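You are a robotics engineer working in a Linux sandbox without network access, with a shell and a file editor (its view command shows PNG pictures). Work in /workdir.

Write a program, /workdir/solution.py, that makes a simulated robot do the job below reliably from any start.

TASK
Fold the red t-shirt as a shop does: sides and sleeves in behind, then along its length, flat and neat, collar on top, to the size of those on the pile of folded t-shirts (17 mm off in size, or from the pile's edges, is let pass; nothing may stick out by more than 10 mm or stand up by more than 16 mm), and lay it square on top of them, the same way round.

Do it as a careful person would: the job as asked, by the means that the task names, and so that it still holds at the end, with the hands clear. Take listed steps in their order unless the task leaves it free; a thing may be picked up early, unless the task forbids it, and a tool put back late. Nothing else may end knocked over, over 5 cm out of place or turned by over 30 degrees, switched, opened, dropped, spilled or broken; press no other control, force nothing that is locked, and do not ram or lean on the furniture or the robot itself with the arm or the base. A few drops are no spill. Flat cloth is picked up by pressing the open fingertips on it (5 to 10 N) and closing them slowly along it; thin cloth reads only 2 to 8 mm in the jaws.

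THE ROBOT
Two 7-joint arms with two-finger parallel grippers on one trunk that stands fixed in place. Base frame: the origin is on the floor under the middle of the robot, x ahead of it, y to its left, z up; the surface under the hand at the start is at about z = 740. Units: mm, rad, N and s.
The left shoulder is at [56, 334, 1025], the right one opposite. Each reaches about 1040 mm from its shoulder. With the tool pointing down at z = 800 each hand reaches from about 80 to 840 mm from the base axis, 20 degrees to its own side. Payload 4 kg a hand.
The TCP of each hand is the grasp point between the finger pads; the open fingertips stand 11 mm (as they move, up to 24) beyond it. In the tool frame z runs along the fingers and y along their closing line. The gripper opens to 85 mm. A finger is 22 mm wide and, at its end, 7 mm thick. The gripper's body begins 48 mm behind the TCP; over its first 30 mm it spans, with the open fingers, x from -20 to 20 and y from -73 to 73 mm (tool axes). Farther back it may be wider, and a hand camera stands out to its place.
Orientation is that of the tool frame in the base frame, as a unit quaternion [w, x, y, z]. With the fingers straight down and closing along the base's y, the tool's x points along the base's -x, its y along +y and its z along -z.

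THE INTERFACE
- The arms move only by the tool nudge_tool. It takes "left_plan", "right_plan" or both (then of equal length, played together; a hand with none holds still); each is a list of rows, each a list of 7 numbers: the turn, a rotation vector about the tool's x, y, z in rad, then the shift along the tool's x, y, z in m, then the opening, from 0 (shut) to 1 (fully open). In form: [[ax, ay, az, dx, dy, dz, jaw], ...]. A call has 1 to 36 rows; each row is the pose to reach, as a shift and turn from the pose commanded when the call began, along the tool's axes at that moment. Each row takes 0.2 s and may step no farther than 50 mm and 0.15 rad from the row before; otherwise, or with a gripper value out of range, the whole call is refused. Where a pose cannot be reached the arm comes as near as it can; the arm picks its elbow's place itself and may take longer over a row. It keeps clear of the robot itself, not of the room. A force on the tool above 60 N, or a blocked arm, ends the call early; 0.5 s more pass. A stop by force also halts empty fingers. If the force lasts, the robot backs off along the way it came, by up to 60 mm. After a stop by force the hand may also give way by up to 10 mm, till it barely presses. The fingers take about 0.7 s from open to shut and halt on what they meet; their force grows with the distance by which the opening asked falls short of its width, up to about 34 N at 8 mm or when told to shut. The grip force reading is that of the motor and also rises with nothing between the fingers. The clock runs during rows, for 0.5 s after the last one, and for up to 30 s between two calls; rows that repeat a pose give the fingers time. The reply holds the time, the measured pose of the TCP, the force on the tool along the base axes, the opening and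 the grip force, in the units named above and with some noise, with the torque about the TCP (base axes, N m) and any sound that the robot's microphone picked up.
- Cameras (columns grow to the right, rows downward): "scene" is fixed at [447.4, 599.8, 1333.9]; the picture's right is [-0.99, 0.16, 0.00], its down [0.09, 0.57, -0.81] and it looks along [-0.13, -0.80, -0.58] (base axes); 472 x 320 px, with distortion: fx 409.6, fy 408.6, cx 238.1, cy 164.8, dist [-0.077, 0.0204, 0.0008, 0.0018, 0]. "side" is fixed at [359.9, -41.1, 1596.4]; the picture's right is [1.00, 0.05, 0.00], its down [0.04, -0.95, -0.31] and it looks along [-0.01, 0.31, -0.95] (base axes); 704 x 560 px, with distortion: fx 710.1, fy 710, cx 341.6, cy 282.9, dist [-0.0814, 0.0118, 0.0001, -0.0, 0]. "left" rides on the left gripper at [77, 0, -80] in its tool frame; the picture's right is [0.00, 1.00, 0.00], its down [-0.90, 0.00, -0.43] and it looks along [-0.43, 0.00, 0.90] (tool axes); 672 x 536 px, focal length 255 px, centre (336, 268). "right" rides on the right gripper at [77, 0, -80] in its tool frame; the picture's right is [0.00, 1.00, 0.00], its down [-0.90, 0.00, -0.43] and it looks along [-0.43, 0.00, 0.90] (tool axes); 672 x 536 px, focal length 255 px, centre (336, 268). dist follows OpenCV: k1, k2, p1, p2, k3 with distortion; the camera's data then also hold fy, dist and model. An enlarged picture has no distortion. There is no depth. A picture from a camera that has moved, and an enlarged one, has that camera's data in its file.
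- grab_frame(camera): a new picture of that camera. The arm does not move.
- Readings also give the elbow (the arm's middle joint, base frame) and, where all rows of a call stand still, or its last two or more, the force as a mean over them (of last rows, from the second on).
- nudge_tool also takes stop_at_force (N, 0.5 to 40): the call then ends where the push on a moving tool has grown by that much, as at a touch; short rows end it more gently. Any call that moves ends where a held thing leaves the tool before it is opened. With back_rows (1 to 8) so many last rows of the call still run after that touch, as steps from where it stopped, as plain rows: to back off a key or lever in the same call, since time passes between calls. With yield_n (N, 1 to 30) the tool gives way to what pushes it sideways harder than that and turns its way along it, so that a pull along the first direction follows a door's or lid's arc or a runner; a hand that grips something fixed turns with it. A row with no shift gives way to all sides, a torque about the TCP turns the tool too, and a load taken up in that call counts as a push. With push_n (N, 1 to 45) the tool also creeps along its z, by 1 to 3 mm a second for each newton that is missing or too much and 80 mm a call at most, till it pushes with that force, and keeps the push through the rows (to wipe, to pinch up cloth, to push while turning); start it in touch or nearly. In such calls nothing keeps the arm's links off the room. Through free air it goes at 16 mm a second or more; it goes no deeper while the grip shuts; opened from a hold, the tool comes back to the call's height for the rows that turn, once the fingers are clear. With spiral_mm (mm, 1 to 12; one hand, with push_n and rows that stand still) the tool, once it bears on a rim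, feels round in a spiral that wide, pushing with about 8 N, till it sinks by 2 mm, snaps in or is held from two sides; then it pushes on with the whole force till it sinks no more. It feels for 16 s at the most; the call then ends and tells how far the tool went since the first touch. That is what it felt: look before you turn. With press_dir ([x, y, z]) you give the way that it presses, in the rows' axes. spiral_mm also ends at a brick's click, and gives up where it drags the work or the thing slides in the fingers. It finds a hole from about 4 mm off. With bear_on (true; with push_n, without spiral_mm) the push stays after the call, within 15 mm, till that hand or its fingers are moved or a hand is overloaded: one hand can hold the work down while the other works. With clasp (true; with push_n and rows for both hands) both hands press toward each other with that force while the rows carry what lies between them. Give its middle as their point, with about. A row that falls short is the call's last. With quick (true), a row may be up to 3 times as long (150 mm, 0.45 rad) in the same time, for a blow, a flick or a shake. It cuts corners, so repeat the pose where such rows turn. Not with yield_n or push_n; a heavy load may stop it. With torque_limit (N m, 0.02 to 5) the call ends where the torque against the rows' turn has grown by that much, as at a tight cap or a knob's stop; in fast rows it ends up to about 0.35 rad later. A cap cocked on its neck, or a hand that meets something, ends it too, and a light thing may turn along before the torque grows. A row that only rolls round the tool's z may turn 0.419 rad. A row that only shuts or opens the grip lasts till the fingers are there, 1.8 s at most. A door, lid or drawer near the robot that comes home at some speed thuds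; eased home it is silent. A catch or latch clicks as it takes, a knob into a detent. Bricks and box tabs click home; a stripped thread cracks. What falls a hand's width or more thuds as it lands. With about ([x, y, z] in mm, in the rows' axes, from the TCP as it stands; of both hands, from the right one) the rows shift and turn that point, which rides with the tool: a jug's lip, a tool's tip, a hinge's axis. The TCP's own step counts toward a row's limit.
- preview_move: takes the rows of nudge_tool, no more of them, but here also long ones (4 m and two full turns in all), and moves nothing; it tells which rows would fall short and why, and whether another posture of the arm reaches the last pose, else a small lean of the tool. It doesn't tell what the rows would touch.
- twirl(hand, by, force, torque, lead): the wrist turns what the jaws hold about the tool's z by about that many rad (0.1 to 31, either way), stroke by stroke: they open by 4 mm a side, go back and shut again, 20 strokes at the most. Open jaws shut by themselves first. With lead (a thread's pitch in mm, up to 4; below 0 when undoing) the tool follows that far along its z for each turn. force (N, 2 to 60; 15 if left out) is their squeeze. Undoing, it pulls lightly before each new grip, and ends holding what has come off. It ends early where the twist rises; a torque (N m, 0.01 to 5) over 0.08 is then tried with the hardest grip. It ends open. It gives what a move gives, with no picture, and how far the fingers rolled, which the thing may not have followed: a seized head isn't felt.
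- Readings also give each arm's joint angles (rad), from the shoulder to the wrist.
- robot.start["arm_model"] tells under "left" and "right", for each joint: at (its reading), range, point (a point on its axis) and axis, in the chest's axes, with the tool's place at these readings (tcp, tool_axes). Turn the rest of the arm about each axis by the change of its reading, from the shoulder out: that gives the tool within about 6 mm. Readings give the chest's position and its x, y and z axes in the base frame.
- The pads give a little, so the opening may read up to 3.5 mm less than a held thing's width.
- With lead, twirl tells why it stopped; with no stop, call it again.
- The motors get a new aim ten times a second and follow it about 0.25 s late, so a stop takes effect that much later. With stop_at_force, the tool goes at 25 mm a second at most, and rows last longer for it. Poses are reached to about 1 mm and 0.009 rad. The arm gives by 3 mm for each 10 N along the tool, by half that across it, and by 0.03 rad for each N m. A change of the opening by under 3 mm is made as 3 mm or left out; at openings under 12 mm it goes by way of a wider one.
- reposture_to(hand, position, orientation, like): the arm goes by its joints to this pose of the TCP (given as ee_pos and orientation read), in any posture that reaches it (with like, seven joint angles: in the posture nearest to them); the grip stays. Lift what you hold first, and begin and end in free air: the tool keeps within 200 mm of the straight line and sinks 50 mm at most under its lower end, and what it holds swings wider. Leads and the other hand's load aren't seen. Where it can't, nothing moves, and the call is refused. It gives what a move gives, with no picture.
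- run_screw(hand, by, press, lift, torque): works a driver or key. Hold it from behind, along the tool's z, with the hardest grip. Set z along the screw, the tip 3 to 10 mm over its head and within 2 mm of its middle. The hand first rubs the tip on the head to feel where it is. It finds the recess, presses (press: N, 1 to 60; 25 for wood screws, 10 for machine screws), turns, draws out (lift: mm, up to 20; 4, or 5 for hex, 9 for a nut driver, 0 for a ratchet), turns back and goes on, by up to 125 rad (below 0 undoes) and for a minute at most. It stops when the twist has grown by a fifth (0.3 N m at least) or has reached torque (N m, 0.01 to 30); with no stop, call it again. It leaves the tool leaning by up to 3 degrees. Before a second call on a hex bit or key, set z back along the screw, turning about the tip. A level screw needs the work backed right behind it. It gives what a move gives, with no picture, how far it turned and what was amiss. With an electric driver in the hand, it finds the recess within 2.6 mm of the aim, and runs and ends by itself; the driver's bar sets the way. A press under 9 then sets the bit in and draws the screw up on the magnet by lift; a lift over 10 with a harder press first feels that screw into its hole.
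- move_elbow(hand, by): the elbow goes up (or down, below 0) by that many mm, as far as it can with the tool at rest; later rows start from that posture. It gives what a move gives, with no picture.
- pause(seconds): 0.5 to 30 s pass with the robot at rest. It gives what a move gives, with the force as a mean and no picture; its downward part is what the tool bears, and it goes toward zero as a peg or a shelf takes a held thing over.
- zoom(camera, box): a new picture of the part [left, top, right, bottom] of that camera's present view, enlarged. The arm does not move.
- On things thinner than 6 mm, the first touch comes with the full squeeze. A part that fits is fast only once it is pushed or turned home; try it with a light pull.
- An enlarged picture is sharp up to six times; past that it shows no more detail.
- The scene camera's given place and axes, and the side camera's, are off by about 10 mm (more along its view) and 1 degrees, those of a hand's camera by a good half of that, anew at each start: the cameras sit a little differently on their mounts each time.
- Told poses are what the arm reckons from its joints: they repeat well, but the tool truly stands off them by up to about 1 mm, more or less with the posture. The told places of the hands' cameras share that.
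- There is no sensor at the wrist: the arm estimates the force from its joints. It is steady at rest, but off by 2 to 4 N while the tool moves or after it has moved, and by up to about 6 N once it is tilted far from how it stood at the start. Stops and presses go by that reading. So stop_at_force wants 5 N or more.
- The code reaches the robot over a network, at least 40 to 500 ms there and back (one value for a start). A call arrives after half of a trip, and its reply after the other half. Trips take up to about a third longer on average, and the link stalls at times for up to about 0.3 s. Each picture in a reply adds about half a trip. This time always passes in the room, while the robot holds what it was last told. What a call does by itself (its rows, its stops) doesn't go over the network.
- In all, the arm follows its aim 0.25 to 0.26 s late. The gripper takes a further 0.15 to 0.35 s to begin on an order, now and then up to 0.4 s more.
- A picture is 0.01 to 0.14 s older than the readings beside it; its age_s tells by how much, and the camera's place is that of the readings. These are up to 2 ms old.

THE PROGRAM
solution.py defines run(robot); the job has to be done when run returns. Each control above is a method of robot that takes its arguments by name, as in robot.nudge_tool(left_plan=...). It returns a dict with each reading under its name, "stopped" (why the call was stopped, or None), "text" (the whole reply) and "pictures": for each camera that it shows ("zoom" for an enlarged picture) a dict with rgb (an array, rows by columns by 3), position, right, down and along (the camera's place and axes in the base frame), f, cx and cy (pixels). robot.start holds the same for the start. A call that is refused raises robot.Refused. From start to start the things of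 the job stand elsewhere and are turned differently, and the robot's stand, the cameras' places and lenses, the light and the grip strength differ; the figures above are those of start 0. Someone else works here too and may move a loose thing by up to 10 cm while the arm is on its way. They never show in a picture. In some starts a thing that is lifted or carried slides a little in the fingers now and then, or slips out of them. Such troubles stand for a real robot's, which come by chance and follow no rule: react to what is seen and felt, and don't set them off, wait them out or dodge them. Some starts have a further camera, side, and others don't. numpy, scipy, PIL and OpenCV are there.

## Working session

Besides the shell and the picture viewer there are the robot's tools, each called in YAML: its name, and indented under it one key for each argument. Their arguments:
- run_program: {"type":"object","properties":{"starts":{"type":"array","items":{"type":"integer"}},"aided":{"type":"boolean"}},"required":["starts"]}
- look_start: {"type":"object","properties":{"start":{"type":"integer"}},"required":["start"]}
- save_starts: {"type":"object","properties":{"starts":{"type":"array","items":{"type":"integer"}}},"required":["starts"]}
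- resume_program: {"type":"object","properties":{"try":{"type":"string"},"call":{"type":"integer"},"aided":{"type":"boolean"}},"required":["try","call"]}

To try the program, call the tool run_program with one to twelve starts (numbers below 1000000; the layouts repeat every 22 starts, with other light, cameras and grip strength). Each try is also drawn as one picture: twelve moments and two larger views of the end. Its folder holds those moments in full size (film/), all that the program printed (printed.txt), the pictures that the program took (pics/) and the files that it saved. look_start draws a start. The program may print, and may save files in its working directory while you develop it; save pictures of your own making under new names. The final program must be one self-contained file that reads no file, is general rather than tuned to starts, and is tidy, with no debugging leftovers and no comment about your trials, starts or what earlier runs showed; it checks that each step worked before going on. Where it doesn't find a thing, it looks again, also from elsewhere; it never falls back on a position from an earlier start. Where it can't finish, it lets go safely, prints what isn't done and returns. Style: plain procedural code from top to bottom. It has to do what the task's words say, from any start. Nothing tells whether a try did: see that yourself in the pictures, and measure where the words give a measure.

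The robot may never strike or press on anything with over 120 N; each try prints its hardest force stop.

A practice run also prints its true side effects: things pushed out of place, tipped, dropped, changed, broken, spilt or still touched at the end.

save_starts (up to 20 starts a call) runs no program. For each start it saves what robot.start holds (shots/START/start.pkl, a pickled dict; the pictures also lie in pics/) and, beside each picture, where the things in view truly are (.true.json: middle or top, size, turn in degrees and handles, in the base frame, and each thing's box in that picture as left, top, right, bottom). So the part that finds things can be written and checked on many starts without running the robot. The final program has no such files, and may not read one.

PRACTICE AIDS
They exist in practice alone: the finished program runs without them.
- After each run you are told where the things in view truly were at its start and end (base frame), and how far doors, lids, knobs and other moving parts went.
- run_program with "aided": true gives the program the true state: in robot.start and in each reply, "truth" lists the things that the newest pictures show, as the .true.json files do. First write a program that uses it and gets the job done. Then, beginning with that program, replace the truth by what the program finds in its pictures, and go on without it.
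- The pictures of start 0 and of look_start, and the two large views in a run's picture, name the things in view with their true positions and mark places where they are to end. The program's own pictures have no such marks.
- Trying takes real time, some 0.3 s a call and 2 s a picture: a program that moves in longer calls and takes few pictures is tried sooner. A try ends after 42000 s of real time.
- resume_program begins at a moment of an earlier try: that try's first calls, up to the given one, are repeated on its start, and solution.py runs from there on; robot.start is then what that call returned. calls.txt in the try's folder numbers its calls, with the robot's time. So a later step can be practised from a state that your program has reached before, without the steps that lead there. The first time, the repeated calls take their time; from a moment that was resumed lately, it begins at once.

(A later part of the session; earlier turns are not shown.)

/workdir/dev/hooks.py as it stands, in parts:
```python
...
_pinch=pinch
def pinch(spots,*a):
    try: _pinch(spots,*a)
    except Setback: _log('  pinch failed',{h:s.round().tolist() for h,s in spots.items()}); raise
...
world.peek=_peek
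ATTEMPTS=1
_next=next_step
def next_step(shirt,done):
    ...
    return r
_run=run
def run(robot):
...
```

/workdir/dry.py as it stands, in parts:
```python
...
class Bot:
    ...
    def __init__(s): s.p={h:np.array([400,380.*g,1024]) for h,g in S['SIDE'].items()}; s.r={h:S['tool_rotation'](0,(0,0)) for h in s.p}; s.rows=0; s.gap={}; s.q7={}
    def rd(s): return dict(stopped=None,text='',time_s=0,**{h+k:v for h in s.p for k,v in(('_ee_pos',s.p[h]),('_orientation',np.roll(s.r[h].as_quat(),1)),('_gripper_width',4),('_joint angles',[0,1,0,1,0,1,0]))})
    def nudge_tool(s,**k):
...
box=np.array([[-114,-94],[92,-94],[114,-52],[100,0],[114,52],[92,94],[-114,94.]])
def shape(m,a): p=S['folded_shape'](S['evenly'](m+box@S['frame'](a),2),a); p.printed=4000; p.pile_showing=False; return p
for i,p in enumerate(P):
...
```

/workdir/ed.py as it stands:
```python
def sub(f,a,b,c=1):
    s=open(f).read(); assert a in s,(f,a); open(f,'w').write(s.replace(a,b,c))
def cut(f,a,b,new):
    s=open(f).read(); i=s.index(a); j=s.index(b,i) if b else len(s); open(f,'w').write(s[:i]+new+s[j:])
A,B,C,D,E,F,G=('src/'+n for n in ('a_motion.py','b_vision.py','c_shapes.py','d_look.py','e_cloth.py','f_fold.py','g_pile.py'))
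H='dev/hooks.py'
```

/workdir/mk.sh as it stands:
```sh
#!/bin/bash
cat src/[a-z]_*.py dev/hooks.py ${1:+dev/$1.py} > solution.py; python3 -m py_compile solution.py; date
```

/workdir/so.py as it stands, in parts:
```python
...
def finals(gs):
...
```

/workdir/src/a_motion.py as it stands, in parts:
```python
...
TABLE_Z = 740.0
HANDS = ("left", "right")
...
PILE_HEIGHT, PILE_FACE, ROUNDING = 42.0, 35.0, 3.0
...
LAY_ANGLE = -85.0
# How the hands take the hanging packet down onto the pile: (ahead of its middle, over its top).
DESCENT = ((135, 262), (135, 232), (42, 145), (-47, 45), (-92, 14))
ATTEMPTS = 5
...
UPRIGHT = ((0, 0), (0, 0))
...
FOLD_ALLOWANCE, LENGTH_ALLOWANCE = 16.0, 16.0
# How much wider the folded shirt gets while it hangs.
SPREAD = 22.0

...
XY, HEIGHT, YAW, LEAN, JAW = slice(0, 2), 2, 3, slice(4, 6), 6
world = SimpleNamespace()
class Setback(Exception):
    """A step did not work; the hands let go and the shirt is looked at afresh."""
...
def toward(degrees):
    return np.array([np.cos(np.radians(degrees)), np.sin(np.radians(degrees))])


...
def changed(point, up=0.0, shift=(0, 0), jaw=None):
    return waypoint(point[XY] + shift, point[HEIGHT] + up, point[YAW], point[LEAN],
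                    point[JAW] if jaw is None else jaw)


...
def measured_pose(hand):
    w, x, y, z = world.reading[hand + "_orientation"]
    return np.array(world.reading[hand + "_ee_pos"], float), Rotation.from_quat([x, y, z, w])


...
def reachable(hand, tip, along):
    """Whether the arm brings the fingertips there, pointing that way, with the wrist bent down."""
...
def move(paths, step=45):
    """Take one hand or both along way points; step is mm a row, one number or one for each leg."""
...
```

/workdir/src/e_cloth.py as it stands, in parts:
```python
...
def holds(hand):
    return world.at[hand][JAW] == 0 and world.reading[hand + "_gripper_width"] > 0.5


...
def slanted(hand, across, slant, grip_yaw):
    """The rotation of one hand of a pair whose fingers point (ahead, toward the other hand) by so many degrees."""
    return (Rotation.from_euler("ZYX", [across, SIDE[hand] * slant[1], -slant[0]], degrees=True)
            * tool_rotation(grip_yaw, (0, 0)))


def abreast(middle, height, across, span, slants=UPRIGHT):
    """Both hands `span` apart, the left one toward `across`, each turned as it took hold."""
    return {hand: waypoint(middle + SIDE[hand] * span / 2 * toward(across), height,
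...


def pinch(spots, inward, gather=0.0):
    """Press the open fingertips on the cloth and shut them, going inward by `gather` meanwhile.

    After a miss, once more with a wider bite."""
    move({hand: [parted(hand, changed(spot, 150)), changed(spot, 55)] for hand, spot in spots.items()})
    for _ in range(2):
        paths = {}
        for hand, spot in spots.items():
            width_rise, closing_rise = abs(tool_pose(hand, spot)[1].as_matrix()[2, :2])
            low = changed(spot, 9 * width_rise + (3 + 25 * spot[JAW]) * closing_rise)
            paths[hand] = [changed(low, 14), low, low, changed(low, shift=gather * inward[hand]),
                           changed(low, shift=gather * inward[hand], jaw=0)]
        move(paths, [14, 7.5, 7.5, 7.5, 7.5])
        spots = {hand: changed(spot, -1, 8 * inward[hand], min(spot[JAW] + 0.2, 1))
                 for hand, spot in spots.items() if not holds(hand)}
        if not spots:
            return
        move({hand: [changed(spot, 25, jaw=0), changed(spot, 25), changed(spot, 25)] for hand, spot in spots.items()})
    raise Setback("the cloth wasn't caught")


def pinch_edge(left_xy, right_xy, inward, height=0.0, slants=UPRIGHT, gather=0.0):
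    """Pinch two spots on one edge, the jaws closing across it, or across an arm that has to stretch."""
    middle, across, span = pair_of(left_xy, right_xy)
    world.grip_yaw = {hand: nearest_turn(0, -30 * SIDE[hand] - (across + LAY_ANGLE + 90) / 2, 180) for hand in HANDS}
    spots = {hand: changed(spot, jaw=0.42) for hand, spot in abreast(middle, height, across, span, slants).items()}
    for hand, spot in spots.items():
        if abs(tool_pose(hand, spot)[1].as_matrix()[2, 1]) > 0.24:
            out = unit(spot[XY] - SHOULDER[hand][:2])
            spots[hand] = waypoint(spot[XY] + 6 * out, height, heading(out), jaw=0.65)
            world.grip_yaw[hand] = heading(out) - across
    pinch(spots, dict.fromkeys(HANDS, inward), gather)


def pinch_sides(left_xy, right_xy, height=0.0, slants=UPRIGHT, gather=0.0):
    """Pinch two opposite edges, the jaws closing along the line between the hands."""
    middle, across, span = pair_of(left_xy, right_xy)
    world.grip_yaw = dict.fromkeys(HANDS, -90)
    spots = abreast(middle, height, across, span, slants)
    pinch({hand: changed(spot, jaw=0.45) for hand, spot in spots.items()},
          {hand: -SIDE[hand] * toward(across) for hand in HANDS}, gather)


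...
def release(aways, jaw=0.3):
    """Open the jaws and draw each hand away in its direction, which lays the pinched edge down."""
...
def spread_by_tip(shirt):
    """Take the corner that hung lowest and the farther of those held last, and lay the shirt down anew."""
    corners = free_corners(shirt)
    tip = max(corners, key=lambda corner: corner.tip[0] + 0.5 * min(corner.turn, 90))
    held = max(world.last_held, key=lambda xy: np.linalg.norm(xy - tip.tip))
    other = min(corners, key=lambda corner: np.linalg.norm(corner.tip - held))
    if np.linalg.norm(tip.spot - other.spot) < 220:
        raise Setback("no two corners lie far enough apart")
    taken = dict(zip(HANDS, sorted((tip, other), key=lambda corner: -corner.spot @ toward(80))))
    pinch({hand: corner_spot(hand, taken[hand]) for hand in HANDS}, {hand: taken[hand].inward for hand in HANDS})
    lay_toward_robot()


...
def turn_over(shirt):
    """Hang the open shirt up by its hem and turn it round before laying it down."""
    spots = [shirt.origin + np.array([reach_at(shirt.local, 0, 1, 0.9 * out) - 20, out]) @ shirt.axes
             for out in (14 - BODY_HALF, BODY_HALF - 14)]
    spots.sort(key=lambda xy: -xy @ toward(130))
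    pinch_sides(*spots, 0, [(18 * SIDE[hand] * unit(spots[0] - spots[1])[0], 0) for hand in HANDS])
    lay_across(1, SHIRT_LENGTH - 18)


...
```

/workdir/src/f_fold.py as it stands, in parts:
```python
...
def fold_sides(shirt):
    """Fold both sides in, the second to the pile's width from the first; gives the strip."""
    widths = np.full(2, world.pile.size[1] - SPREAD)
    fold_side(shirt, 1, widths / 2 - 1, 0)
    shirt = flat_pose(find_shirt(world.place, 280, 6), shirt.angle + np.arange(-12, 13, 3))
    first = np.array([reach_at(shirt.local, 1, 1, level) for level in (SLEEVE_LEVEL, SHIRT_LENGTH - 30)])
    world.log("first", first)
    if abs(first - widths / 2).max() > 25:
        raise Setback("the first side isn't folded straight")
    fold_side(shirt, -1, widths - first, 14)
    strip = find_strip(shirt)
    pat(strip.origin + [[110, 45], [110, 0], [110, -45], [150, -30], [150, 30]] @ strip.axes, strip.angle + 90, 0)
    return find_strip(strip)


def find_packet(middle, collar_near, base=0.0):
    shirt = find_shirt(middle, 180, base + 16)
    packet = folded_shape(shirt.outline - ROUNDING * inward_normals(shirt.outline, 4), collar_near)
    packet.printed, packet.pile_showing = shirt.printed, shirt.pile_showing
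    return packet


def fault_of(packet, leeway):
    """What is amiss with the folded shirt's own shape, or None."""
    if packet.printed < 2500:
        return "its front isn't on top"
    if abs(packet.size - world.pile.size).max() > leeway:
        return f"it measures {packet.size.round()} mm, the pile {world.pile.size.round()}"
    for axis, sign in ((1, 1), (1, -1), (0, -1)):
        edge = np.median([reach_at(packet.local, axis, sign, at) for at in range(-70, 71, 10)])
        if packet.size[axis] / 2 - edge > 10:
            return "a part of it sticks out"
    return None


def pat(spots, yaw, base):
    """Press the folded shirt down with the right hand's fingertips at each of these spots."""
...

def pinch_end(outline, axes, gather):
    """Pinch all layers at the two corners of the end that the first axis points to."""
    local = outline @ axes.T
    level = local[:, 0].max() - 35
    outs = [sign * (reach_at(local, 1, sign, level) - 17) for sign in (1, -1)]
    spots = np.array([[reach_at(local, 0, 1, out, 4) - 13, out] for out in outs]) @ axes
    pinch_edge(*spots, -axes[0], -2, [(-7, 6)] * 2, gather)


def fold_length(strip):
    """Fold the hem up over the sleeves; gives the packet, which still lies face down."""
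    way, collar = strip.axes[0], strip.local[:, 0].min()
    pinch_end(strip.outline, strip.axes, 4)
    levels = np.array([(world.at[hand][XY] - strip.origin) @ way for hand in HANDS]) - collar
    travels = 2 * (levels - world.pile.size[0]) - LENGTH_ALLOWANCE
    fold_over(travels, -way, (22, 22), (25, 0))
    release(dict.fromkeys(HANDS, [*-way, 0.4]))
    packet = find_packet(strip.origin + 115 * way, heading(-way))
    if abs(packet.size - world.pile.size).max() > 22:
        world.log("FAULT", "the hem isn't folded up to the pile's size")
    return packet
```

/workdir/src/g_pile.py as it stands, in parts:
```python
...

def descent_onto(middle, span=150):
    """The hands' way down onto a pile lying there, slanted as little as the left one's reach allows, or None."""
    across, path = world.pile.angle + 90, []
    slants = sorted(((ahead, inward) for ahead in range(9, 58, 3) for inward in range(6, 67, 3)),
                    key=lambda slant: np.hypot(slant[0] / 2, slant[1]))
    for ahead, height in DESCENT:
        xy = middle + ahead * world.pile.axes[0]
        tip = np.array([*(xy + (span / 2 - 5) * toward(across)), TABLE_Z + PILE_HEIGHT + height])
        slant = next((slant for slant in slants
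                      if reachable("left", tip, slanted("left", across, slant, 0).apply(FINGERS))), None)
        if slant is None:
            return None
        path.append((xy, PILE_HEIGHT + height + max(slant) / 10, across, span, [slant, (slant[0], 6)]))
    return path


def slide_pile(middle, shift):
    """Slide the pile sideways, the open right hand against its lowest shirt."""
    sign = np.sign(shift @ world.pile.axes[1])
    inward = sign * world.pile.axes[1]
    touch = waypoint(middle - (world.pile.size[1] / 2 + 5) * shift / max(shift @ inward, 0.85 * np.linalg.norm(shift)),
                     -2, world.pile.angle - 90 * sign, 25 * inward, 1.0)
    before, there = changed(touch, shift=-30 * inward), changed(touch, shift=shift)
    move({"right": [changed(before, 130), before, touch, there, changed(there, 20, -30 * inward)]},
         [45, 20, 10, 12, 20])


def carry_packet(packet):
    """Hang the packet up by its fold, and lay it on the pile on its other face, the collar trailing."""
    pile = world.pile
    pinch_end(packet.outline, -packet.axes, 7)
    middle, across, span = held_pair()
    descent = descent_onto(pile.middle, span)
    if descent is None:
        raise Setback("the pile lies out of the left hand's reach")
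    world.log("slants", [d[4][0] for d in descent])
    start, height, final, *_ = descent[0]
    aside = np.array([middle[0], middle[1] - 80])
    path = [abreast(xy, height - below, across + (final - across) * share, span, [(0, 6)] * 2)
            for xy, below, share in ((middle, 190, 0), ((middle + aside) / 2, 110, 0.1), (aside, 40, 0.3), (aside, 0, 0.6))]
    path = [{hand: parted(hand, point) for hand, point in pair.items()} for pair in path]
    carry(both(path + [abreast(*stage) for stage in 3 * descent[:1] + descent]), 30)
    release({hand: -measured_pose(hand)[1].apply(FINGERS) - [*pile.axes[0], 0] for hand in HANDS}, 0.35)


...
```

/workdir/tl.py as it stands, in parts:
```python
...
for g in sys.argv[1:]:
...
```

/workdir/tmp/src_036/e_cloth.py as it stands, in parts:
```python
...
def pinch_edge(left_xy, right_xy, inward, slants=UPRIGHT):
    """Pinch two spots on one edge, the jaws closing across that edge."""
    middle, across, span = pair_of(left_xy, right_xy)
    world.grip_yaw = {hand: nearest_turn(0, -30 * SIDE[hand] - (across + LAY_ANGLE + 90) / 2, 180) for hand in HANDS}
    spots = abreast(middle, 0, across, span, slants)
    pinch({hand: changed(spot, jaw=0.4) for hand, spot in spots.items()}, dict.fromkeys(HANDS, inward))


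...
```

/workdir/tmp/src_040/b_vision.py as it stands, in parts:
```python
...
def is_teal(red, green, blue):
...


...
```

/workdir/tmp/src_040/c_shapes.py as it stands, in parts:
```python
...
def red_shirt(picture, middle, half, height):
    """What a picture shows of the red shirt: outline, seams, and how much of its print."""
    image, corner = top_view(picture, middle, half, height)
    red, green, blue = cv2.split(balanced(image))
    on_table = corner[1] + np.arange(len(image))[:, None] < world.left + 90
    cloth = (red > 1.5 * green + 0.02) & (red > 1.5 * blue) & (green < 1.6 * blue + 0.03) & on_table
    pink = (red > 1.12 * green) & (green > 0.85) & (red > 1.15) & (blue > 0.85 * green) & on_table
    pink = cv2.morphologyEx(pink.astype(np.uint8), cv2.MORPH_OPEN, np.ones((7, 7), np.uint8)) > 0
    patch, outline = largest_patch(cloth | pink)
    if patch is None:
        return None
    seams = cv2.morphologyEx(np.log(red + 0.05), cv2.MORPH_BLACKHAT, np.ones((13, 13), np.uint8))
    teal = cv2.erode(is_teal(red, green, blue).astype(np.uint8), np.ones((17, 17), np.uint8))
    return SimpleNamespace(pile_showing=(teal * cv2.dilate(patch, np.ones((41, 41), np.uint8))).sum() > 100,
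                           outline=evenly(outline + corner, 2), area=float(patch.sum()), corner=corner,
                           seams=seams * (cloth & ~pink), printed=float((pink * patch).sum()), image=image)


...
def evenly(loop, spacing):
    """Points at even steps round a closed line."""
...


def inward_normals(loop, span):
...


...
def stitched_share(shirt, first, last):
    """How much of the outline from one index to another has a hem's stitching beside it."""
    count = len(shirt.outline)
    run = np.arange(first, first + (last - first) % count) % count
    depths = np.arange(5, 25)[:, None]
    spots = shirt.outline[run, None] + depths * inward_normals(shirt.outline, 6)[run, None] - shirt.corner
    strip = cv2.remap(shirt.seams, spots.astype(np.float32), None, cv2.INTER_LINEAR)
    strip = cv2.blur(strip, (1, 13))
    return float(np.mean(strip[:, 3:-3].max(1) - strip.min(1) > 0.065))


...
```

```bash
cd /workdir && cp -r src tmp/src_042 && cat > tmp/e.py <<'EOF'
from ed import *
sub(A,'''# How the hands take the hanging packet down onto the pile: (ahead of its middle, over its top).
DESCENT = ((135, 262), (135, 232), (42, 145), (-47, 45), (-92, 14))''',
'''# How the hands take the hanging packet down onto the pile: (ahead of its middle, over its top, their slant).
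DESCENT = ((135, 262, 9), (135, 232, 9), (42, 145, 12), (-47, 45, 21), (-93, 14, 27))''')
cut(G,'def descent_onto','def slide_pile','''def descent_onto(middle, span=150):
    """The hands' way down onto a pile lying there, slanted as the left one's reach demands, or None."""
    across, path = world.pile.angle + 90, []
    slants = [(forward, inward) for forward in range(9, 58, 3) for inward in range(6, 67, 3)]
    for ahead, height, wanted in DESCENT:
        xy = middle + ahead * world.pile.axes[0]
        tip = np.array([*(xy + (span / 2 - 5) * toward(across)), TABLE_Z + PILE_HEIGHT + height])
        wanted = min(wanted, (xy[0] - 300) / 6)
        slants.sort(key=lambda slant: np.hypot((slant[0] - wanted) / 2, slant[1]))
        slant = next((slant for slant in slants
                      if reachable("left", tip, slanted("left", across, slant, 0).apply(FINGERS))), None)
        if slant is None:
            return None
        path.append((xy, PILE_HEIGHT + height + max(slant) / 10, across, span,
                     [slant, (slant[0], max(6, 22 - slant[1]))]))
    return path


''')
sub(G,'''span, [(0, 6)] * 2)''','''span, [(0, 6), (0, 12)])''')
sub(G,'''    release({hand: -measured_pose(hand)[1].apply(FINGERS) - [*pile.axes[0], 0] for hand in HANDS}, 0.35)''',
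'''    release({hand: -measured_pose(hand)[1].apply(FINGERS) for hand in HANDS}, 0.42)''')
sub(F,'''[(-7, 6)] * 2, gather)''','''[(-7, 6), (-7, 15)], gather)''')
sub(F,'''    release(dict.fromkeys(HANDS, [*-way, 0.4]))''','''    release(dict.fromkeys(HANDS, [*-way, 0.9]), 0.42)''')
sub(F,'''    if abs(packet.size - world.pile.size).max() > 22:
        world.log("FAULT", "the hem isn't folded up to the pile's size")''',
'''    if abs(packet.size + SPREAD / 2 - world.pile.size).max() > 20:
        raise Setback("the hem isn't folded up to the pile's size")''')
EOF
PYTHONPATH=. python3 tmp/e.py && python3 dry.py 2>&1 | cut -c1-420; python3 tl.py '042*' '041*' | cut -c1-260
```

```text
0 [530 105] [[(24, 15), (24, 12), (12, 6), (21, 6), (24, 6)], None] {'look_down': (127, 14, 39, [619, 366, 923], [386, 303, 933])} {'look_down': 165, 'turn_over': 148, 'carry_packet': 165}
1 [585 105] [[(12, 66), (15, 63), (15, 51), (21, 45), (24, 45)], None] {} {'look_down': 165, 'turn_over': 143, 'carry_packet': 165}
2 [530 105] [[(51, 9), (48, 9), (27, 6), (21, 6), (27, 6)], None] {'look_down': (127, 14, 39, [619, 366, 923], [386, 303, 933])} {'look_down': 165, 'turn_over': 148, 'carry_packet': 165}
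3 [530. 109.] [[(30, 6), (27, 6), (12, 6), (15, 6), (9, 6)], None] {'look_down': (127, 13, 39, [619, 370, 923], [385, 306, 933])} {'look_down': 149, 'turn_over': 148}
4 [530.  98.] [[(9, 54), (9, 54), (12, 45), (9, 42), (15, 45)], None] {'look_down': (128, 14, 39, [619, 358, 923], [386, 298, 933])} {'look_down': 165, 'turn_over': 147, 'carry_packet': 165}
5 [530 105] [[(57, 9), (54, 9), (33, 6), (21, 6), (27, 6)], None] {'look_down': (127, 14, 39, [619, 366, 923], [386, 303, 933])} {'look_down': 165, 'turn_over': 148, 'carry_packet': 142}
6 [530. -10.] [[(18, 54), (21, 51), (12, 42), (21, 36), (24, 33)], None] {'carry_pac': (132, 39, 5, [330, -416, 932], [392, -666, 957])} {'look_down': 165, 'turn_over': 144, 'carry_packet': 165}
7 [585. 134.] [[(54, 6), (51, 6), (30, 6), (21, 6), (27, 6)], None] {'look_down': (134, 14, 39, [674, 395, 923], [431, 319, 930])} {'turn_over': 143}
8 [530 105] [[(18, 9), (21, 6), (12, 6), (9, 6), (9, 6)], None] {'look_down': (127, 14, 39, [619, 366, 923], [386, 303, 933])} {'look_down': 165, 'turn_over': 148, 'carry_packet': 165}
9 [530.  48.] [('slide', array([-3., 80.])), [(57, 27), (57, 24), (42, 6), (21, 6), (27, 6)], None, ('slide', array([  3., -80.]))] {} {'look_down': 165, 'turn_over': 146, 'carry_packet': 155}
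10 [530 105] [[(45, 27), (39, 27), (36, 15), (24, 9), (12, 9)], None] {'look_down': (127, 14, 39, [619, 366, 923], [386, 303, 933])} {'look_down': 165, 'turn_over': 148, 'carry_packet': 165}
11 [585 105] [[(21, 51), (27, 48), (27, 36), (21, 30), (27, 30)], None] {} {'look_down': 165, 'turn_over': 143, 'carry_packet': 165}
12 [530. 100.] [[(9, 27), (9, 24), (12, 21), (12, 18), (15, 21)], None] {'look_down': (96, 39, 7, [275, -378, 955], [398, -591, 964]), 'carry_pac': (79, 39, 8, [275, -386, 955], [397, -583, 965])} {'look_down': 165, 'turn_over': 147, 'carry_packet': 165}
13 [585 105] [[(57, 21), (57, 15), (39, 6), (21, 6), (27, 6)], None] {} {'look_down': 165, 'turn_over': 143, 'carry_packet': 150}
14 [ 530. -154.] [('slide', array([ 15., 280.])), [(57, 27), (57, 24), (42, 6), (21, 6), (21, 6)], None, ('slide', array([ -15., -280.]))] {} {'look_down': 165, 'turn_over': 151, 'carry_packet': 160}
15 [530 105] [[(36, 33), (27, 33), (18, 24), (21, 18), (27, 18)], None] {'look_down': (127, 14, 39, [619, 366, 923], [386, 303, 933])} {'look_down': 165, 'turn_over': 148, 'carry_packet': 165}
16 [585 105] [[(54, 48), (54, 45), (51, 18), (36, 9), (30, 6)], None] {} {'look_down': 165, 'turn_over': 143, 'carry_packet': 165}
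17 [530 105] [[(54, 27), (54, 24), (42, 9), (24, 6), (24, 6)], None] {'look_down': (127, 14, 39, [619, 366, 923], [386, 303, 933])} {'look_down': 165, 'turn_over': 148, 'carry_packet': 165}
18 [585 105] [[(33, 54), (33, 51), (30, 36), (24, 27), (27, 24)], None] {} {'look_down': 165, 'turn_over': 143, 'carry_packet': 165}
19 [530 105] [[(42, 48), (33, 48), (30, 33), (24, 24), (27, 21)], None] {'look_down': (127, 14, 39, [619, 366, 923], [386, 303, 933])} {'look_down': 165, 'turn_over': 148, 'carry_packet': 165}
20 [530 105] [[(57, 27), (57, 24), (42, 9), (24, 6), (24, 6)], None] {'look_down': (127, 14, 39, [619, 366, 923], [386, 303, 933])} {'look_down': 165, 'turn_over': 148, 'carry_packet': 165}
21 [530 105] [[(48, 21), (36, 24), (33, 12), (21, 6), (27, 6)], None] {'look_down': (127, 14, 39, [619, 366, 923], [386, 303, 933])} {'look_down': 165, 'turn_over': 148, 'carry_packet': 165}
042:100 ang -85 pins [([417, 69], 3.5, 6.8), ([417, -69], 3.2, 6.6)] x 609.0 hem [419, 2] -> neck [8, -2] hem [16, -7] cor [[13, 75], [18, -89], [210, 82], [215, -91]]
042:106 ang -83 pins [([394, 63], 6.0, 6.1), ([410, -63], 3.7, 6.0)] x 682.0 hem [421, 0] -> neck [8, -2] hem [4, 1] cor [[6, -78], [15, 75], [202, -94], [210, 68]]
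042:111 ang -89 pins [([400, 68], 4.9, 8.3), ([415, -68], 4.1, 3.1)] x 650.0 hem [415, 8] -> neck [8, 5] hem [-1, -18] cor [[7, 74], [12, -93], [200, 77], [207, -87]]
042:116 ang -85 pins [([412, 66], 4.0, 5.2), ([417, -66], 4.3, 7.2)] x 625.0 hem [420, -10] -> neck [6, -2] hem [5, -14] cor [[10, 77], [16, -87], [209, 81], [210, -87]]
042:118 ang -85 pins [([415, 67], 4.9, 11.7), ([415, -67], 3.6, 4.3)] x 611.0 hem [418, -2] -> neck [12, 8] hem [1, -1] cor [[0, -85], [3, 73], [201, -87], [209, 74]]
042:119 ang -84 pins [([403, 65], 4.4, 6.1), ([413, -65], 3.6, 7.9)] x 619.0 hem [423, -1] -> neck [8, 6] hem [-2, -2] cor [[9, -78], [14, 83], [203, -84], [208, 79]]
042:120 ang -85 pins [([415, 69], 4.0, 8.3), ([413, -69], 4.0, 3.5)] x 613.0 hem [418, -1] -> neck [8, 4] hem [10, 0] cor [[13, -82], [19, 90], [207, -81], [211, 83]]
042:123 ang -84 pins [([413, 69], 4.1, 7.7), ([411, -69], 4.1, 6.4)] x 680.0 hem [421, 8] -> neck [10, 3] hem [4, -6] cor [[-4, 75], [9, -90], [207, 80], [210, -86]]
042:124 ang -86 pins [([412, 71], 4.5, 3.7), ([416, -71], 3.6, 10.4)] x 619.0 hem [418, -8] -> neck [6, -2] hem [-34, -12] cor [[-40, 57], [3, -79], [181, 87], [183, -86]]
042:136 ang -87 pins [([414, 71], 4.0, 8.1), ([418, -71], 3.6, 5.0)] x 609.0 hem [422, 0] -> neck [8, -2] hem [10, -5] cor [[18, 87], [20, -89], [211, -89], [215, 86]]
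042:137 ang -87 pins [([402, 68], 4.9, 5.3), ([416, -68], 5.1, 8.8)] x 614.0 hem [420, -5] -> neck [9, -2] hem [2, -16] cor [[9, -84], [10, 78], [201, 77], [210, -94]]
042:352 ang -83 pins [([416, 66], 3.3, 8.3), ([415, -66], 2.2, 7.2)] x 623.0 hem [420, 1] -> neck [9, 5] hem [27, -14] cor [[17, -72], [19, 90], [218, 86], [219, -76]]
041:100 ang -87 pins [([410, 72], 3.5, 7.2), ([415, -72], 3.5, 5.0)] x 609.0 hem [415, -4] -> neck [6, 0] hem [11, 2] cor [[15, -90], [19, 99], [211, 89], [215, -89]]
041:104 ang -86 pins [([398, 73], 5.3, 8.2), ([407, -73], 4.0, 7.7)] x 663.0 hem [409, -11] -> neck [8, 2] hem [17, -10] cor [[19, -86], [21, 97], [210, 96], [217, -87]]
041:107 ang -95 pins [([397, 72], 4.8, 8.7), ([416, -72], 4.4, 8.7)] x 605.0 hem [412, 1] -> neck [7, -2] hem [8, -4] cor [[13, 76], [18, -93], [209, 87], [214, -88]]
041:111 ang -87 pins [([410, 72], 4.1, 5.8), ([414, -72], 3.2, 4.4)] x 658.0 hem [417, -8] -> neck [7, 5] hem [6, -22] cor [[11, -86], [13, 91], [204, 92], [213, -95]]
041:112 ang -88 pins [([410, 71], 3.6, 7.4), ([412, -71], 5.3, 3.0)] x 614.0 hem [419, 1] -> neck [7, -3] hem [2, -2] cor [[16, 83], [20, -99], [207, -95], [210, 81]]
041:113 ang -92 pins [([410, 71], 5.0, 5.2), ([413, -71], 3.2, 5.5)] x 613.0 hem [417, -9] -> neck [4, -2] hem [11, -6] cor [[12, 87], [17, -95], [214, 84], [215, -93]]
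041:117 ang -95 pins [([411, 71], 4.0, 7.3), ([415, -71], 4.4, 6.1)] x 660.0 hem [415, -1] -> neck [6, 10] hem [4, -8] cor [[8, -89], [16, 97], [206, -92], [209, 82]]
041:118 ang -88 pins [([412, 76], 3.6, 8.2), ([415, -76], 4.3, 7.0)] x 620.0 hem [418, -5] -> neck [5, -1] hem [8, -9] cor [[10, 76], [12, -91], [210, -93], [212, 82]]
041:119 ang -80 pins [([409, 72], 3.6, 6.1), ([406, -72], 4.4, 8.1)] x 614.0 hem [415, -5] -> neck [7, 8] hem [-7, -14] cor [[0, -85], [3, 81], [201, 94], [204, -91]]
041:121 ang -92 pins [([399, 74], 4.8, 9.6), ([419, -74], 4.0, 4.0)] x 661.0 hem [416, -1] -> neck [7, -2] hem [9, -8] cor [[9, 77], [11, -91], [208, 88], [215, -89]]
runs/041_start124 -
041:352 ang -93 pins [([415, 72], 4.1, 5.5), ([414, -72], 4.1, 6.0)] x 618.0 hem [416, 1] -> neck [6, 0] hem [6, 7] cor [[13, -87], [14, 87], [208, -83], [213, 90]]
```

```bash
cd /workdir && ls runs | tail -30 | tr '\n' ' '; ls runs/042_start124/pics | tail -12; python3 so.py '042*' '041*'
```

```text
040_start115 040_start117 040_start118 040_start119 040_start121 040_start352 041_start100 041_start104 041_start107 041_start111 041_start112 041_start113 041_start117 041_start118 041_start119 041_start121 041_start124 041_start352 042_start100 042_start106 042_start111 042_start116 042_start118 042_start119 042_start120 042_start123 042_start124 042_start136 042_start137 042_start352 098_zoom.json
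098_zoom.png
107_zoom.json
107_zoom.png
115_zoom.json
115_zoom.png
117_zoom.json
117_zoom.png
119_zoom.json
119_zoom.png
124_zoom.json
124_zoom.png
```

```bash
cd /workdir && sed -i 's|(xy\[0\] - 300) / 6|(xy[0] - 380) / 3|; s|for forward in range(9, 58, 3)|for forward in range(3, 58, 3)|' src/g_pile.py && python3 dry.py 12 8 6 10 3 4 0 2>&1 | cut -c1-420
```

```text
0 [530 105] [[(24, 15), (24, 12), (12, 6), (21, 6), (21, 6)], None] {'look_down': (127, 14, 39, [619, 366, 923], [386, 303, 933])} {'look_down': 165, 'turn_over': 148, 'carry_packet': 165}
3 [530. 109.] [[(30, 6), (27, 6), (12, 6), (6, 6), (3, 6)], None] {'look_down': (127, 13, 39, [619, 370, 923], [385, 306, 933])} {'look_down': 142, 'turn_over': 148}
4 [530.  98.] [[(9, 54), (9, 54), (12, 45), (9, 42), (6, 42)], None] {'look_down': (128, 14, 39, [619, 358, 923], [386, 298, 933])} {'look_down': 165, 'turn_over': 147, 'carry_packet': 165}
6 [530. -10.] [[(18, 54), (21, 51), (12, 42), (21, 36), (21, 33)], None] {} {'look_down': 165, 'turn_over': 144, 'carry_packet': 165}
8 [530 105] [[(18, 9), (21, 6), (12, 6), (3, 6), (3, 6)], None] {'look_down': (127, 14, 39, [619, 366, 923], [386, 303, 933])} {'look_down': 165, 'turn_over': 148, 'carry_packet': 165}
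10 [530 105] [[(45, 27), (39, 27), (36, 15), (24, 9), (3, 12)], None] {'look_down': (127, 14, 39, [619, 366, 923], [386, 303, 933])} {'look_down': 154, 'turn_over': 148, 'carry_packet': 165}
12 [530. 100.] [[(9, 27), (9, 24), (12, 21), (12, 18), (3, 18)], None] {'look_down': (129, 13, 39, [619, 361, 923], [386, 299, 933])} {'look_down': 165, 'turn_over': 147, 'carry_packet': 165}
```

View /workdir/tmp/m.jpg

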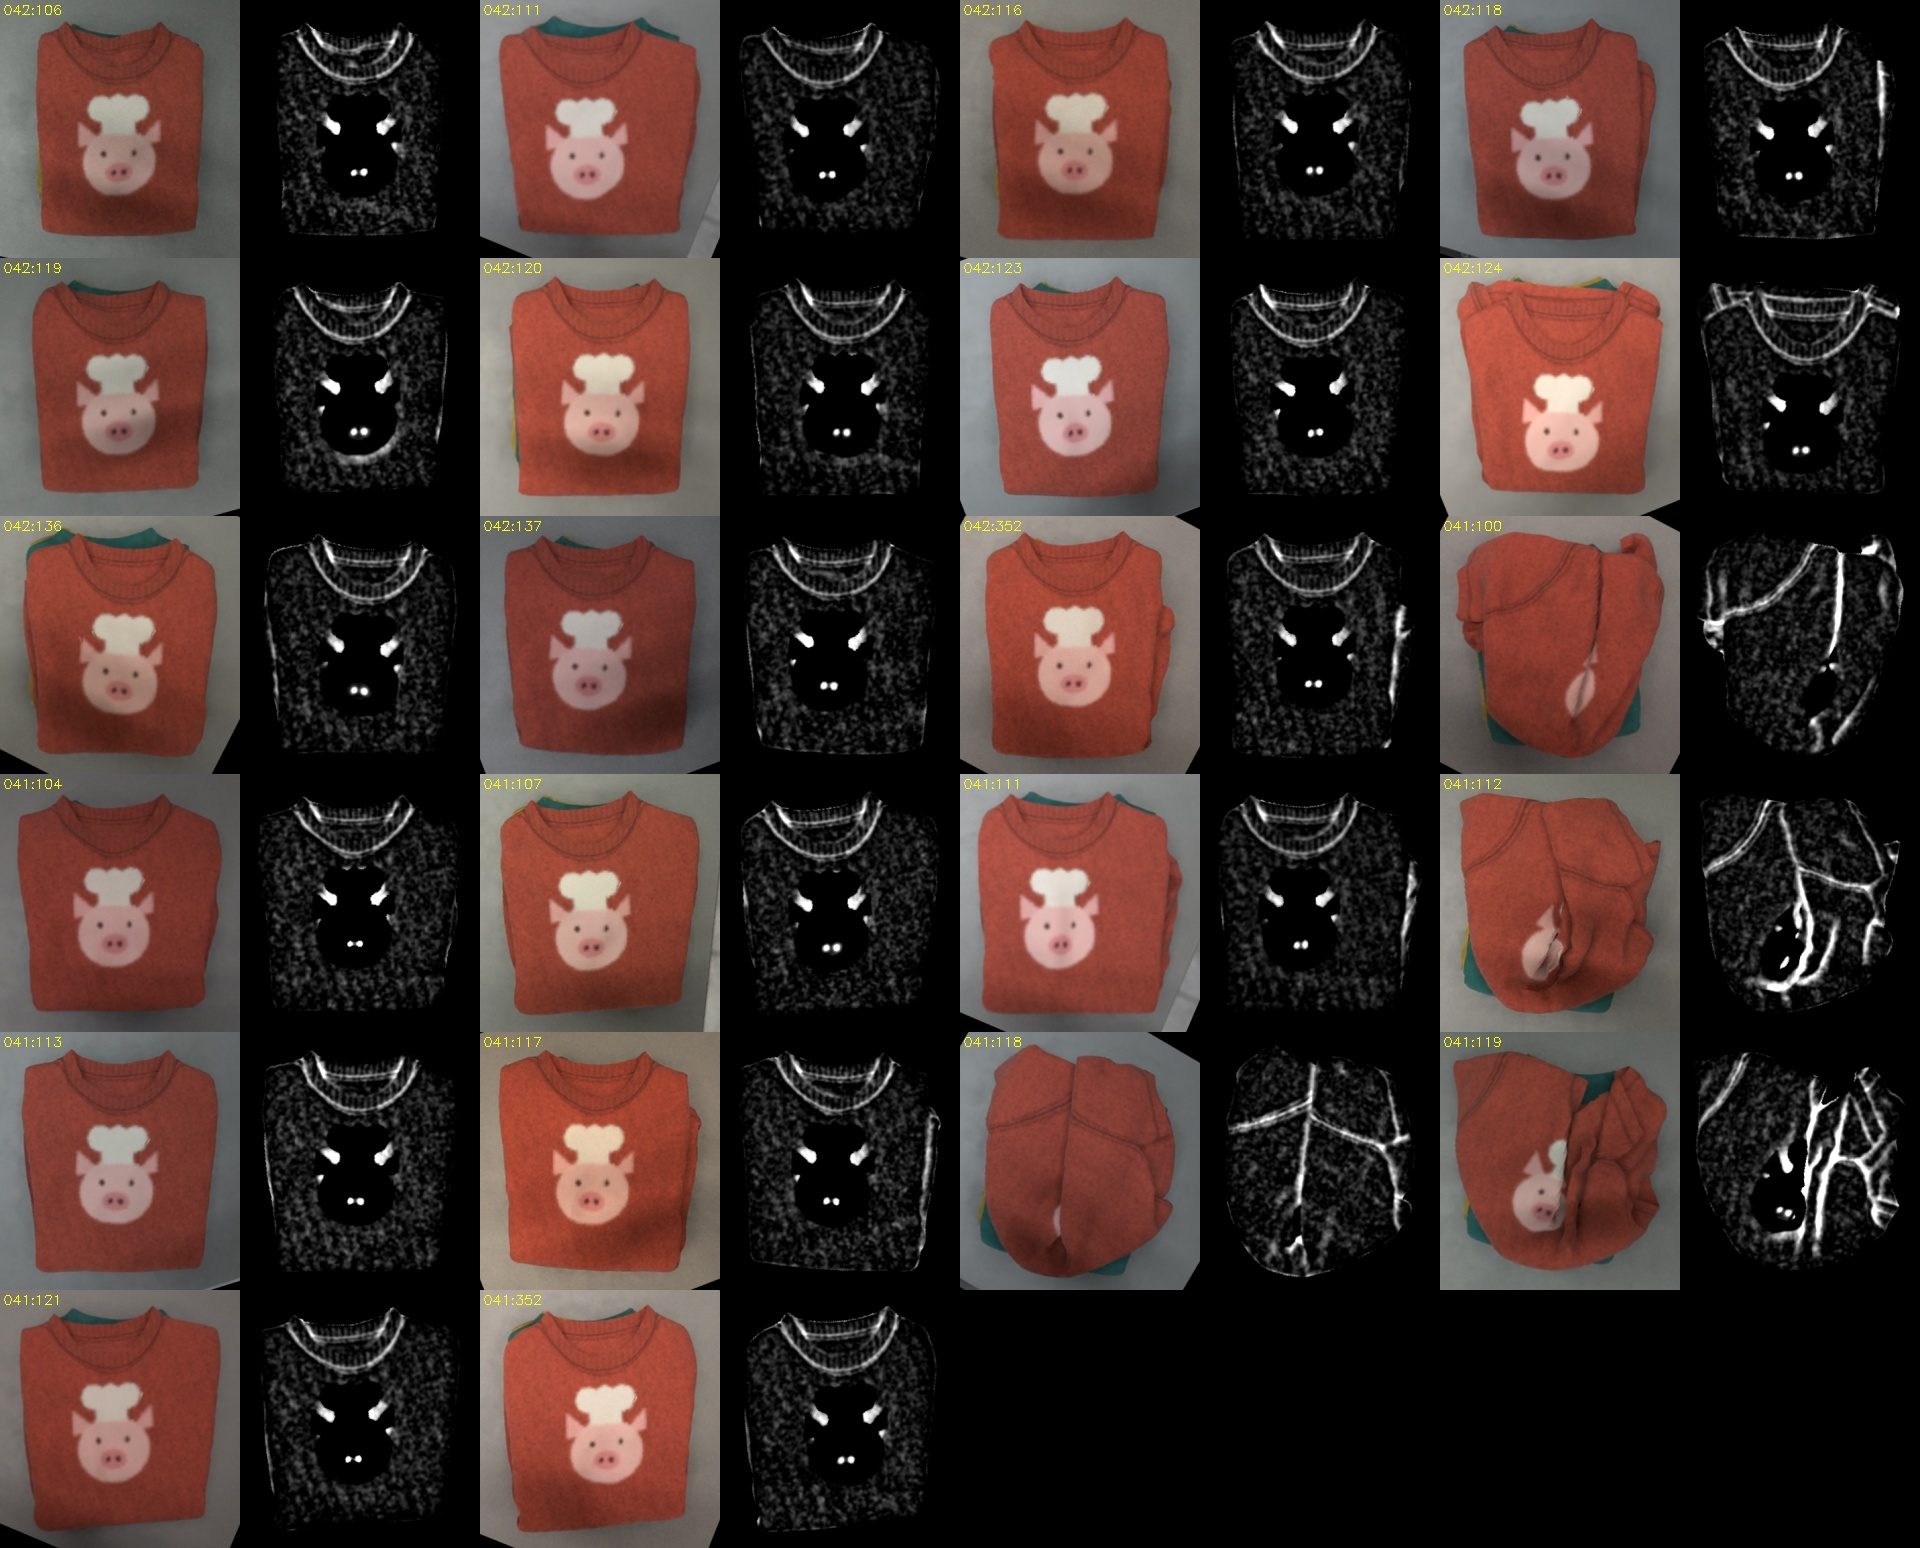

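```bash
cd /workdir && cat > tmp/e.py <<'EOF'
from ed import *
cut(B,'''    seams = cv2.morphologyEx(''',None,'''    seams = cv2.morphologyEx(np.log(red + 0.05), cv2.MORPH_BLACKHAT, np.ones((13, 13), np.uint8)) * (cloth & ~pink)
    outline = evenly(outline, 2)
    rim = outline[:, None] + np.arange(5, 25)[:, None] * inward_normals(outline, 6)[:, None]
    teal = cv2.erode(is_teal(red, green, blue).astype(np.uint8), np.ones((17, 17), np.uint8))
    return SimpleNamespace(outline=outline + corner, area=float(patch.sum()), printed=float((pink * patch).sum()),
                           rim=cv2.remap(seams, rim.astype(np.float32), None, cv2.INTER_LINEAR),
                           image=image, seams=seams, corner=corner,
                           pile_showing=(teal * cv2.dilate(patch, np.ones((41, 41), np.uint8))).sum() > 100)


''')
sub(B,'''"""What a picture shows of the red shirt: outline, seams, and how much of its print."""''',
'''"""What a picture shows of the red shirt: outline, print, and dark lines 5 to 24 mm inside the outline."""''')
cut(C,'''    depths = np.arange(5, 25)''','''    return float(np.mean(strip''','''    strip = cv2.blur(shirt.rim[run], (1, 13))
''')
sub(F,'''    packet.printed, packet.pile_showing = shirt.printed, shirt.pile_showing
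''','''    packet.printed, packet.pile_showing, packet.rim = shirt.printed, shirt.pile_showing, shirt.rim
''')
EOF
PYTHONPATH=. python3 tmp/e.py; cat > tmp/t.py <<'EOF'
from so import *
for n,s,k in finals(['042*','041*','040*']):
    r=cv2.blur(k.rim,(1,13)); plain=(abs(k.local[:,1])>75)|(k.local[:,0]<0)
    print(n,k.size.round(),(r[plain].max(0)[[0,2,4,6,8,10,12,15,19]]*100).astype(int))
EOF
PYTHONPATH=. python3 tmp/t.py
```

```text
Traceback (most recent call last):
  File "/workdir/tmp/e.py", line 2, in <module>
    cut(B,'''    seams = cv2.morphologyEx(''',None,'''    seams = cv2.morphologyEx(np.log(red + 0.05), cv2.MORPH_BLACKHAT, np.ones((13, 13), np.uint8)) * (cloth & ~pink)
    ~~~^^^^^^^^^^^^^^^^^^^^^^^^^^^^^^^^^^^^^^^^^^^^^^^^^^^^^^^^^^^^^^^^^^^^^^^^^^^^^^^^^^^^^^^^^^^^^^^^^^^^^^^^^^^^^^^^^^^^^^^^^^^^^^^^^^^^^^^^^^^^^^^^^^^^^^^^^^^^^^^^^^
  File "/workdir/ed.py", line 4, in cut
    s=open(f).read(); i=s.index(a); j=s.index(b,i) if b else len(s); open(f,'w').write(s[:i]+new+s[j:])
                        ~~~~~~~^^^
ValueError: substring not found
Traceback (most recent call last):
  File "/workdir/tmp/t.py", line 1, in <module>
    from so import *
  File "/workdir/so.py", line 2, in <module>
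    from tools import *
  File "/workdir/tools.py", line 1, in <module>
    import json,pickle,glob,os,sys,numpy as np,cv2
ModuleNotFoundError: No module named 'cv2'
```

```bash
cd /workdir && echo $PYTHONPATH; grep -n "^def " src/b_vision.py src/c_shapes.py | cut -c1-60 | tr '\n' ' '; sed -i 's/cut(B,/cut(C,/; s/sub(B,/sub(C,/; s/,None,/,"# ------",/' tmp/e.py; export PYTHONPATH=$PYTHONPATH:.; python3 tmp/e.py; python3 tmp/t.py
```

```text
src/b_vision.py:3:def camera_pose(picture, correction): src/b_vision.py:9:def pixels_of(picture, points): src/b_vision.py:15:def top_view(picture, middle, half, heigh src/b_vision.py:24:def balanced(image): src/b_vision.py:32:def largest_patch(mask): src/b_vision.py:43:def is_teal(red, green, blue): src/b_vision.py:47:def pile_in(picture, middle, half): src/b_vision.py:54:def relief(pictures, middle, half, base): src/b_vision.py:69:def camera_correction(pictures, middle): src/c_shapes.py:1:def table_edges(picture, pile_y): src/c_shapes.py:16:def red_shirt(picture, middle, half, heig src/c_shapes.py:36:def evenly(loop, spacing): src/c_shapes.py:44:def inward_normals(loop, span): src/c_shapes.py:49:def frame(degrees): src/c_shapes.py:54:def corners_of(shirt): src/c_shapes.py:66:def stitched_share(shirt, first, last): src/c_shapes.py:77:def stitched_edge(shirt, corners, shortes src/c_shapes.py:92:def fit_pattern(outline, pattern, angles) src/c_shapes.py:117:def reach_at(local, axis, sign, at, band src/c_shapes.py:122:def folded_shape(outline, collar_near=No 042:106 [228. 180.] [3 3 5 5 4 4 5 5 5]
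042:111 [228. 215.] [2 2 3 3 4 5 6 9 9]
042:116 [237. 195.] [6 3 4 4 4 4 7 4 5]
042:118 [236. 205.] [ 8 10 14 22 25 22 11  4  4]
042:119 [225. 188.] [3 5 6 8 8 8 7 5 6]
042:120 [233. 193.] [2 3 4 4 4 4 4 4 3]
042:123 [235. 192.] [3 3 3 4 4 4 5 5 4]
042:124 [229. 219.] [ 9  8  9 12 11 12 11 16 17]
042:136 [238. 207.] [12  7  3  4  5  5  4  6  5]
042:137 [235. 205.] [3 4 5 5 4 4 5 4 6]
042:352 [242. 203.] [10 15 17 16 21 25 21  9  4]
041:100 [242. 221.] [11 12 12 24 28 25 19 17 12]
041:104 [232. 217.] [4 3 4 4 5 5 4 4 5]
041:107 [239. 212.] [3 4 5 6 6 4 5 4 6]
041:111 [236. 218.] [10 19 20 16  7  4  4  4  4]
041:112 [235. 213.] [ 5  7 11 12 11 11 10 11 30]
041:113 [237. 210.] [3 3 4 6 7 5 4 5 4]
041:117 [236. 215.] [ 7 14 18 11  4  4  5  5  4]
041:118 [248. 203.] [ 8 11 10 10 16 17 15 15 11]
041:119 [234. 227.] [ 7  9 11 12 14 17 19 20 23]
041:121 [239. 214.] [ 3  4  4  5  5  5  7  9 11]
041:352 [241. 206.] [2 4 4 3 4 4 4 4 5]
040:100 [213. 205.] [2 3 4 4 5 4 4 5 5]
040:111 [234. 217.] [12 16 12 16 16 12  4  4  3]
040:112 [203. 208.] [4 2 3 4 5 4 4 4 4]
040:113 [244. 233.] [10 17 21 12 11 12  9  9  7]
040:117 [258. 251.] [13 17 22 12 12 11 10 17 38]
040:118 [209. 216.] [3 3 4 5 4 4 4 5 4]
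040:119 [224. 215.] [7 4 4 4 5 5 4 6 4]
040:121 [240. 214.] [3 4 5 4 4 5 4 4 4]
040:352 [185. 229.] [18 24  9  5  4  4  5  7  6]
```

```bash
cd /workdir && cat > tmp/e.py <<'EOF'
from ed import *
sub(F,'''            return "a part of it sticks out"
''','''            return "a part of it sticks out"
    beside_collar = (abs(packet.local[:, 1]) > 75) | (packet.local[:, 0] < 0)
    if cv2.blur(packet.rim, (1, 13))[beside_collar, 6:16].max() > 0.115:
        return "a lower layer shows beside the top one"
''')
sub(E,'''def pinch(spots, inward, gather=0.0):''','''def pinch(spots, inward, gather=0.0, thickness=0.5):''')
sub(E,'''    After a miss, once more with a wider bite."""''','''    A hand that catches less than `thickness` tries once more, with a wider bite."""''')
sub(E,'''if not holds(hand)}
        if not spots:
            return
        move({hand: [changed(spot, 25, jaw=0), changed(spot, 25), changed(spot, 25)] for hand, spot in spots.items()})''',
'''if world.reading[hand + "_gripper_width"] <= thickness}
        if not spots:
            return
        move({hand: [changed(world.at[hand], 12), changed(world.at[hand], 12, jaw=spot[JAW]), changed(spot, 40)]
              for hand, spot in spots.items()})''')
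sub(E,'''slants=UPRIGHT, gather=0.0):
    """Pinch two spots on one''','''slants=UPRIGHT, **bite):
    """Pinch two spots on one''')
sub(E,'''    pinch(spots, dict.fromkeys(HANDS, inward), gather)''','''    pinch(spots, dict.fromkeys(HANDS, inward), **bite)''')
sub(E,'''def pinch_sides(left_xy, right_xy, height=0.0, slants=UPRIGHT, gather=0.0):''','''def pinch_sides(left_xy, right_xy, slants):''')
sub(E,'''    spots = abreast(middle, height, across, span, slants)
''','''    spots = abreast(middle, 0, across, span, slants)
''')
sub(E,'''for hand in HANDS}, gather)''','''for hand in HANDS})''')
sub(E,'''pinch_sides(*spots, 0, [''','''pinch_sides(*spots, [''')
sub(F,'''def pinch_end(outline, axes, gather):''','''def pinch_end(outline, axes, **bite):''')
sub(F,'''(-7, 15)], gather)''','''(-7, 15)], **bite)''')
sub(F,'''strip.axes, 4)''','''strip.axes, gather=4, thickness=2.7)''')
sub(G,'''-packet.axes, 7)''','''-packet.axes, gather=7, thickness=4.5)''')
sub(F,'''np.full(2, world.pile.size[1] - SPREAD)''','''world.pile.size[1] - SPREAD - np.array([0, TAPER])''')
sub(A,'''# How much wider the folded shirt gets while it hangs.
SPREAD = 22.0''','''# How much wider the folded shirt gets while it hangs, and how much narrower its hidden half is made.
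SPREAD, TAPER = 22.0, 5.0''')
cut(H,'ATTEMPTS=1\n','_run=run','''ATTEMPTS=2
_next=next_step
def next_step(shirt,done):
    r=_next(shirt,done)
    if r and len(done)>8: raise RuntimeError('dev cut')
    if r is None:
        world.spreads=getattr(world,'spreads',0)+1
        if world.spreads>1: raise RuntimeError('dev end')
    return r
_settle=settle
def settle():
    return 'SETTLE %s'%_settle()
''')
EOF
python3 tmp/e.py && python3 dry.py 12 14 1 2>&1 | cut -c1-300 && ./mk.sh
```

```text
Traceback (most recent call last):
  File "/workdir/dry.py", line 54, in <module>
    S['lay_on_pile'](S['fold_length'](S['fold_sides'](sh()))); out.append(S['settle']())
    ~~~~~~~~~~~~~~~~^^^^^^^^^^^^^^^^^^^^^^^^^^^^^^^^^^^^^^^^^
  File "<string>", line 1134, in lay_on_pile
  File "<string>", line 1071, in carry_packet
  File "<string>", line 1020, in pinch_end
  File "<string>", line 686, in pinch_edge
  File "<string>", line 673, in pinch
Setback: the cloth wasn't caught
Traceback (most recent call last):
  File "/workdir/dry.py", line 54, in <module>
    S['lay_on_pile'](S['fold_length'](S['fold_sides'](sh()))); out.append(S['settle']())
    ~~~~~~~~~~~~~~~~^^^^^^^^^^^^^^^^^^^^^^^^^^^^^^^^^^^^^^^^^
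  File "<string>", line 1134, in lay_on_pile
  File "<string>", line 1071, in carry_packet
  File "<string>", line 1020, in pinch_end
  File "<string>", line 686, in pinch_edge
  File "<string>", line 673, in pinch
Setback: the cloth wasn't caught
Traceback (most recent call last):
  File "/workdir/dry.py", line 54, in <module>
    S['lay_on_pile'](S['fold_length'](S['fold_sides'](sh()))); out.append(S['settle']())
    ~~~~~~~~~~~~~~~~^^^^^^^^^^^^^^^^^^^^^^^^^^^^^^^^^^^^^^^^^
  File "<string>", line 1134, in lay_on_pile
  File "<string>", line 1071, in carry_packet
  File "<string>", line 1020, in pinch_end
  File "<string>", line 686, in pinch_edge
  File "<string>", line 673, in pinch
Setback: the cloth wasn't caught
1 [585 105] [] {} {'turn_over': 143}
12 [530. 100.] [] {'look_down': (129, 13, 39, [619, 361, 923], [386, 299, 933])} {'turn_over': 147}
14 [ 530. -154.] [('slide', array([ 15., 280.]))] {} {'look_down': 165, 'turn_over': 151}
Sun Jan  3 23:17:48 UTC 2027
```

```bash
cd /workdir && sed -i "s/('_gripper_width',4)/('_gripper_width',6)/; s/p.printed=4000;/p.printed=4000; p.rim=np.zeros((len(p.local),20));/" dry.py && sed -i 's/def pinch(spots,\*a):/def pinch(spots,*a,**k):/; s/try: _pinch(spots,\*a)/try: _pinch(spots,*a,**k)/' dev/hooks.py && python3 dry.py 12 14 1 2>&1 | cut -c1-300 && ./mk.sh
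```

```text
1 [585 105] [[(12, 66), (15, 63), (15, 51), (21, 45), (24, 45)], None] {} {'look_down': 165, 'turn_over': 143, 'carry_packet': 165}
12 [530. 100.] [[(9, 27), (9, 24), (12, 21), (12, 18), (3, 18)], None] {'look_down': (129, 13, 39, [619, 361, 923], [386, 299, 933])} {'look_down': 165, 'turn_over': 147, 'carry_packet': 165}
14 [ 530. -154.] [('slide', array([ 15., 280.])), [(57, 27), (57, 24), (42, 6), (21, 6), (15, 6)], None, ('slide', array([ -15., -280.]))] {} {'look_down': 165, 'turn_over': 151, 'carry_packet': 160}
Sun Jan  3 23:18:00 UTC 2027
```

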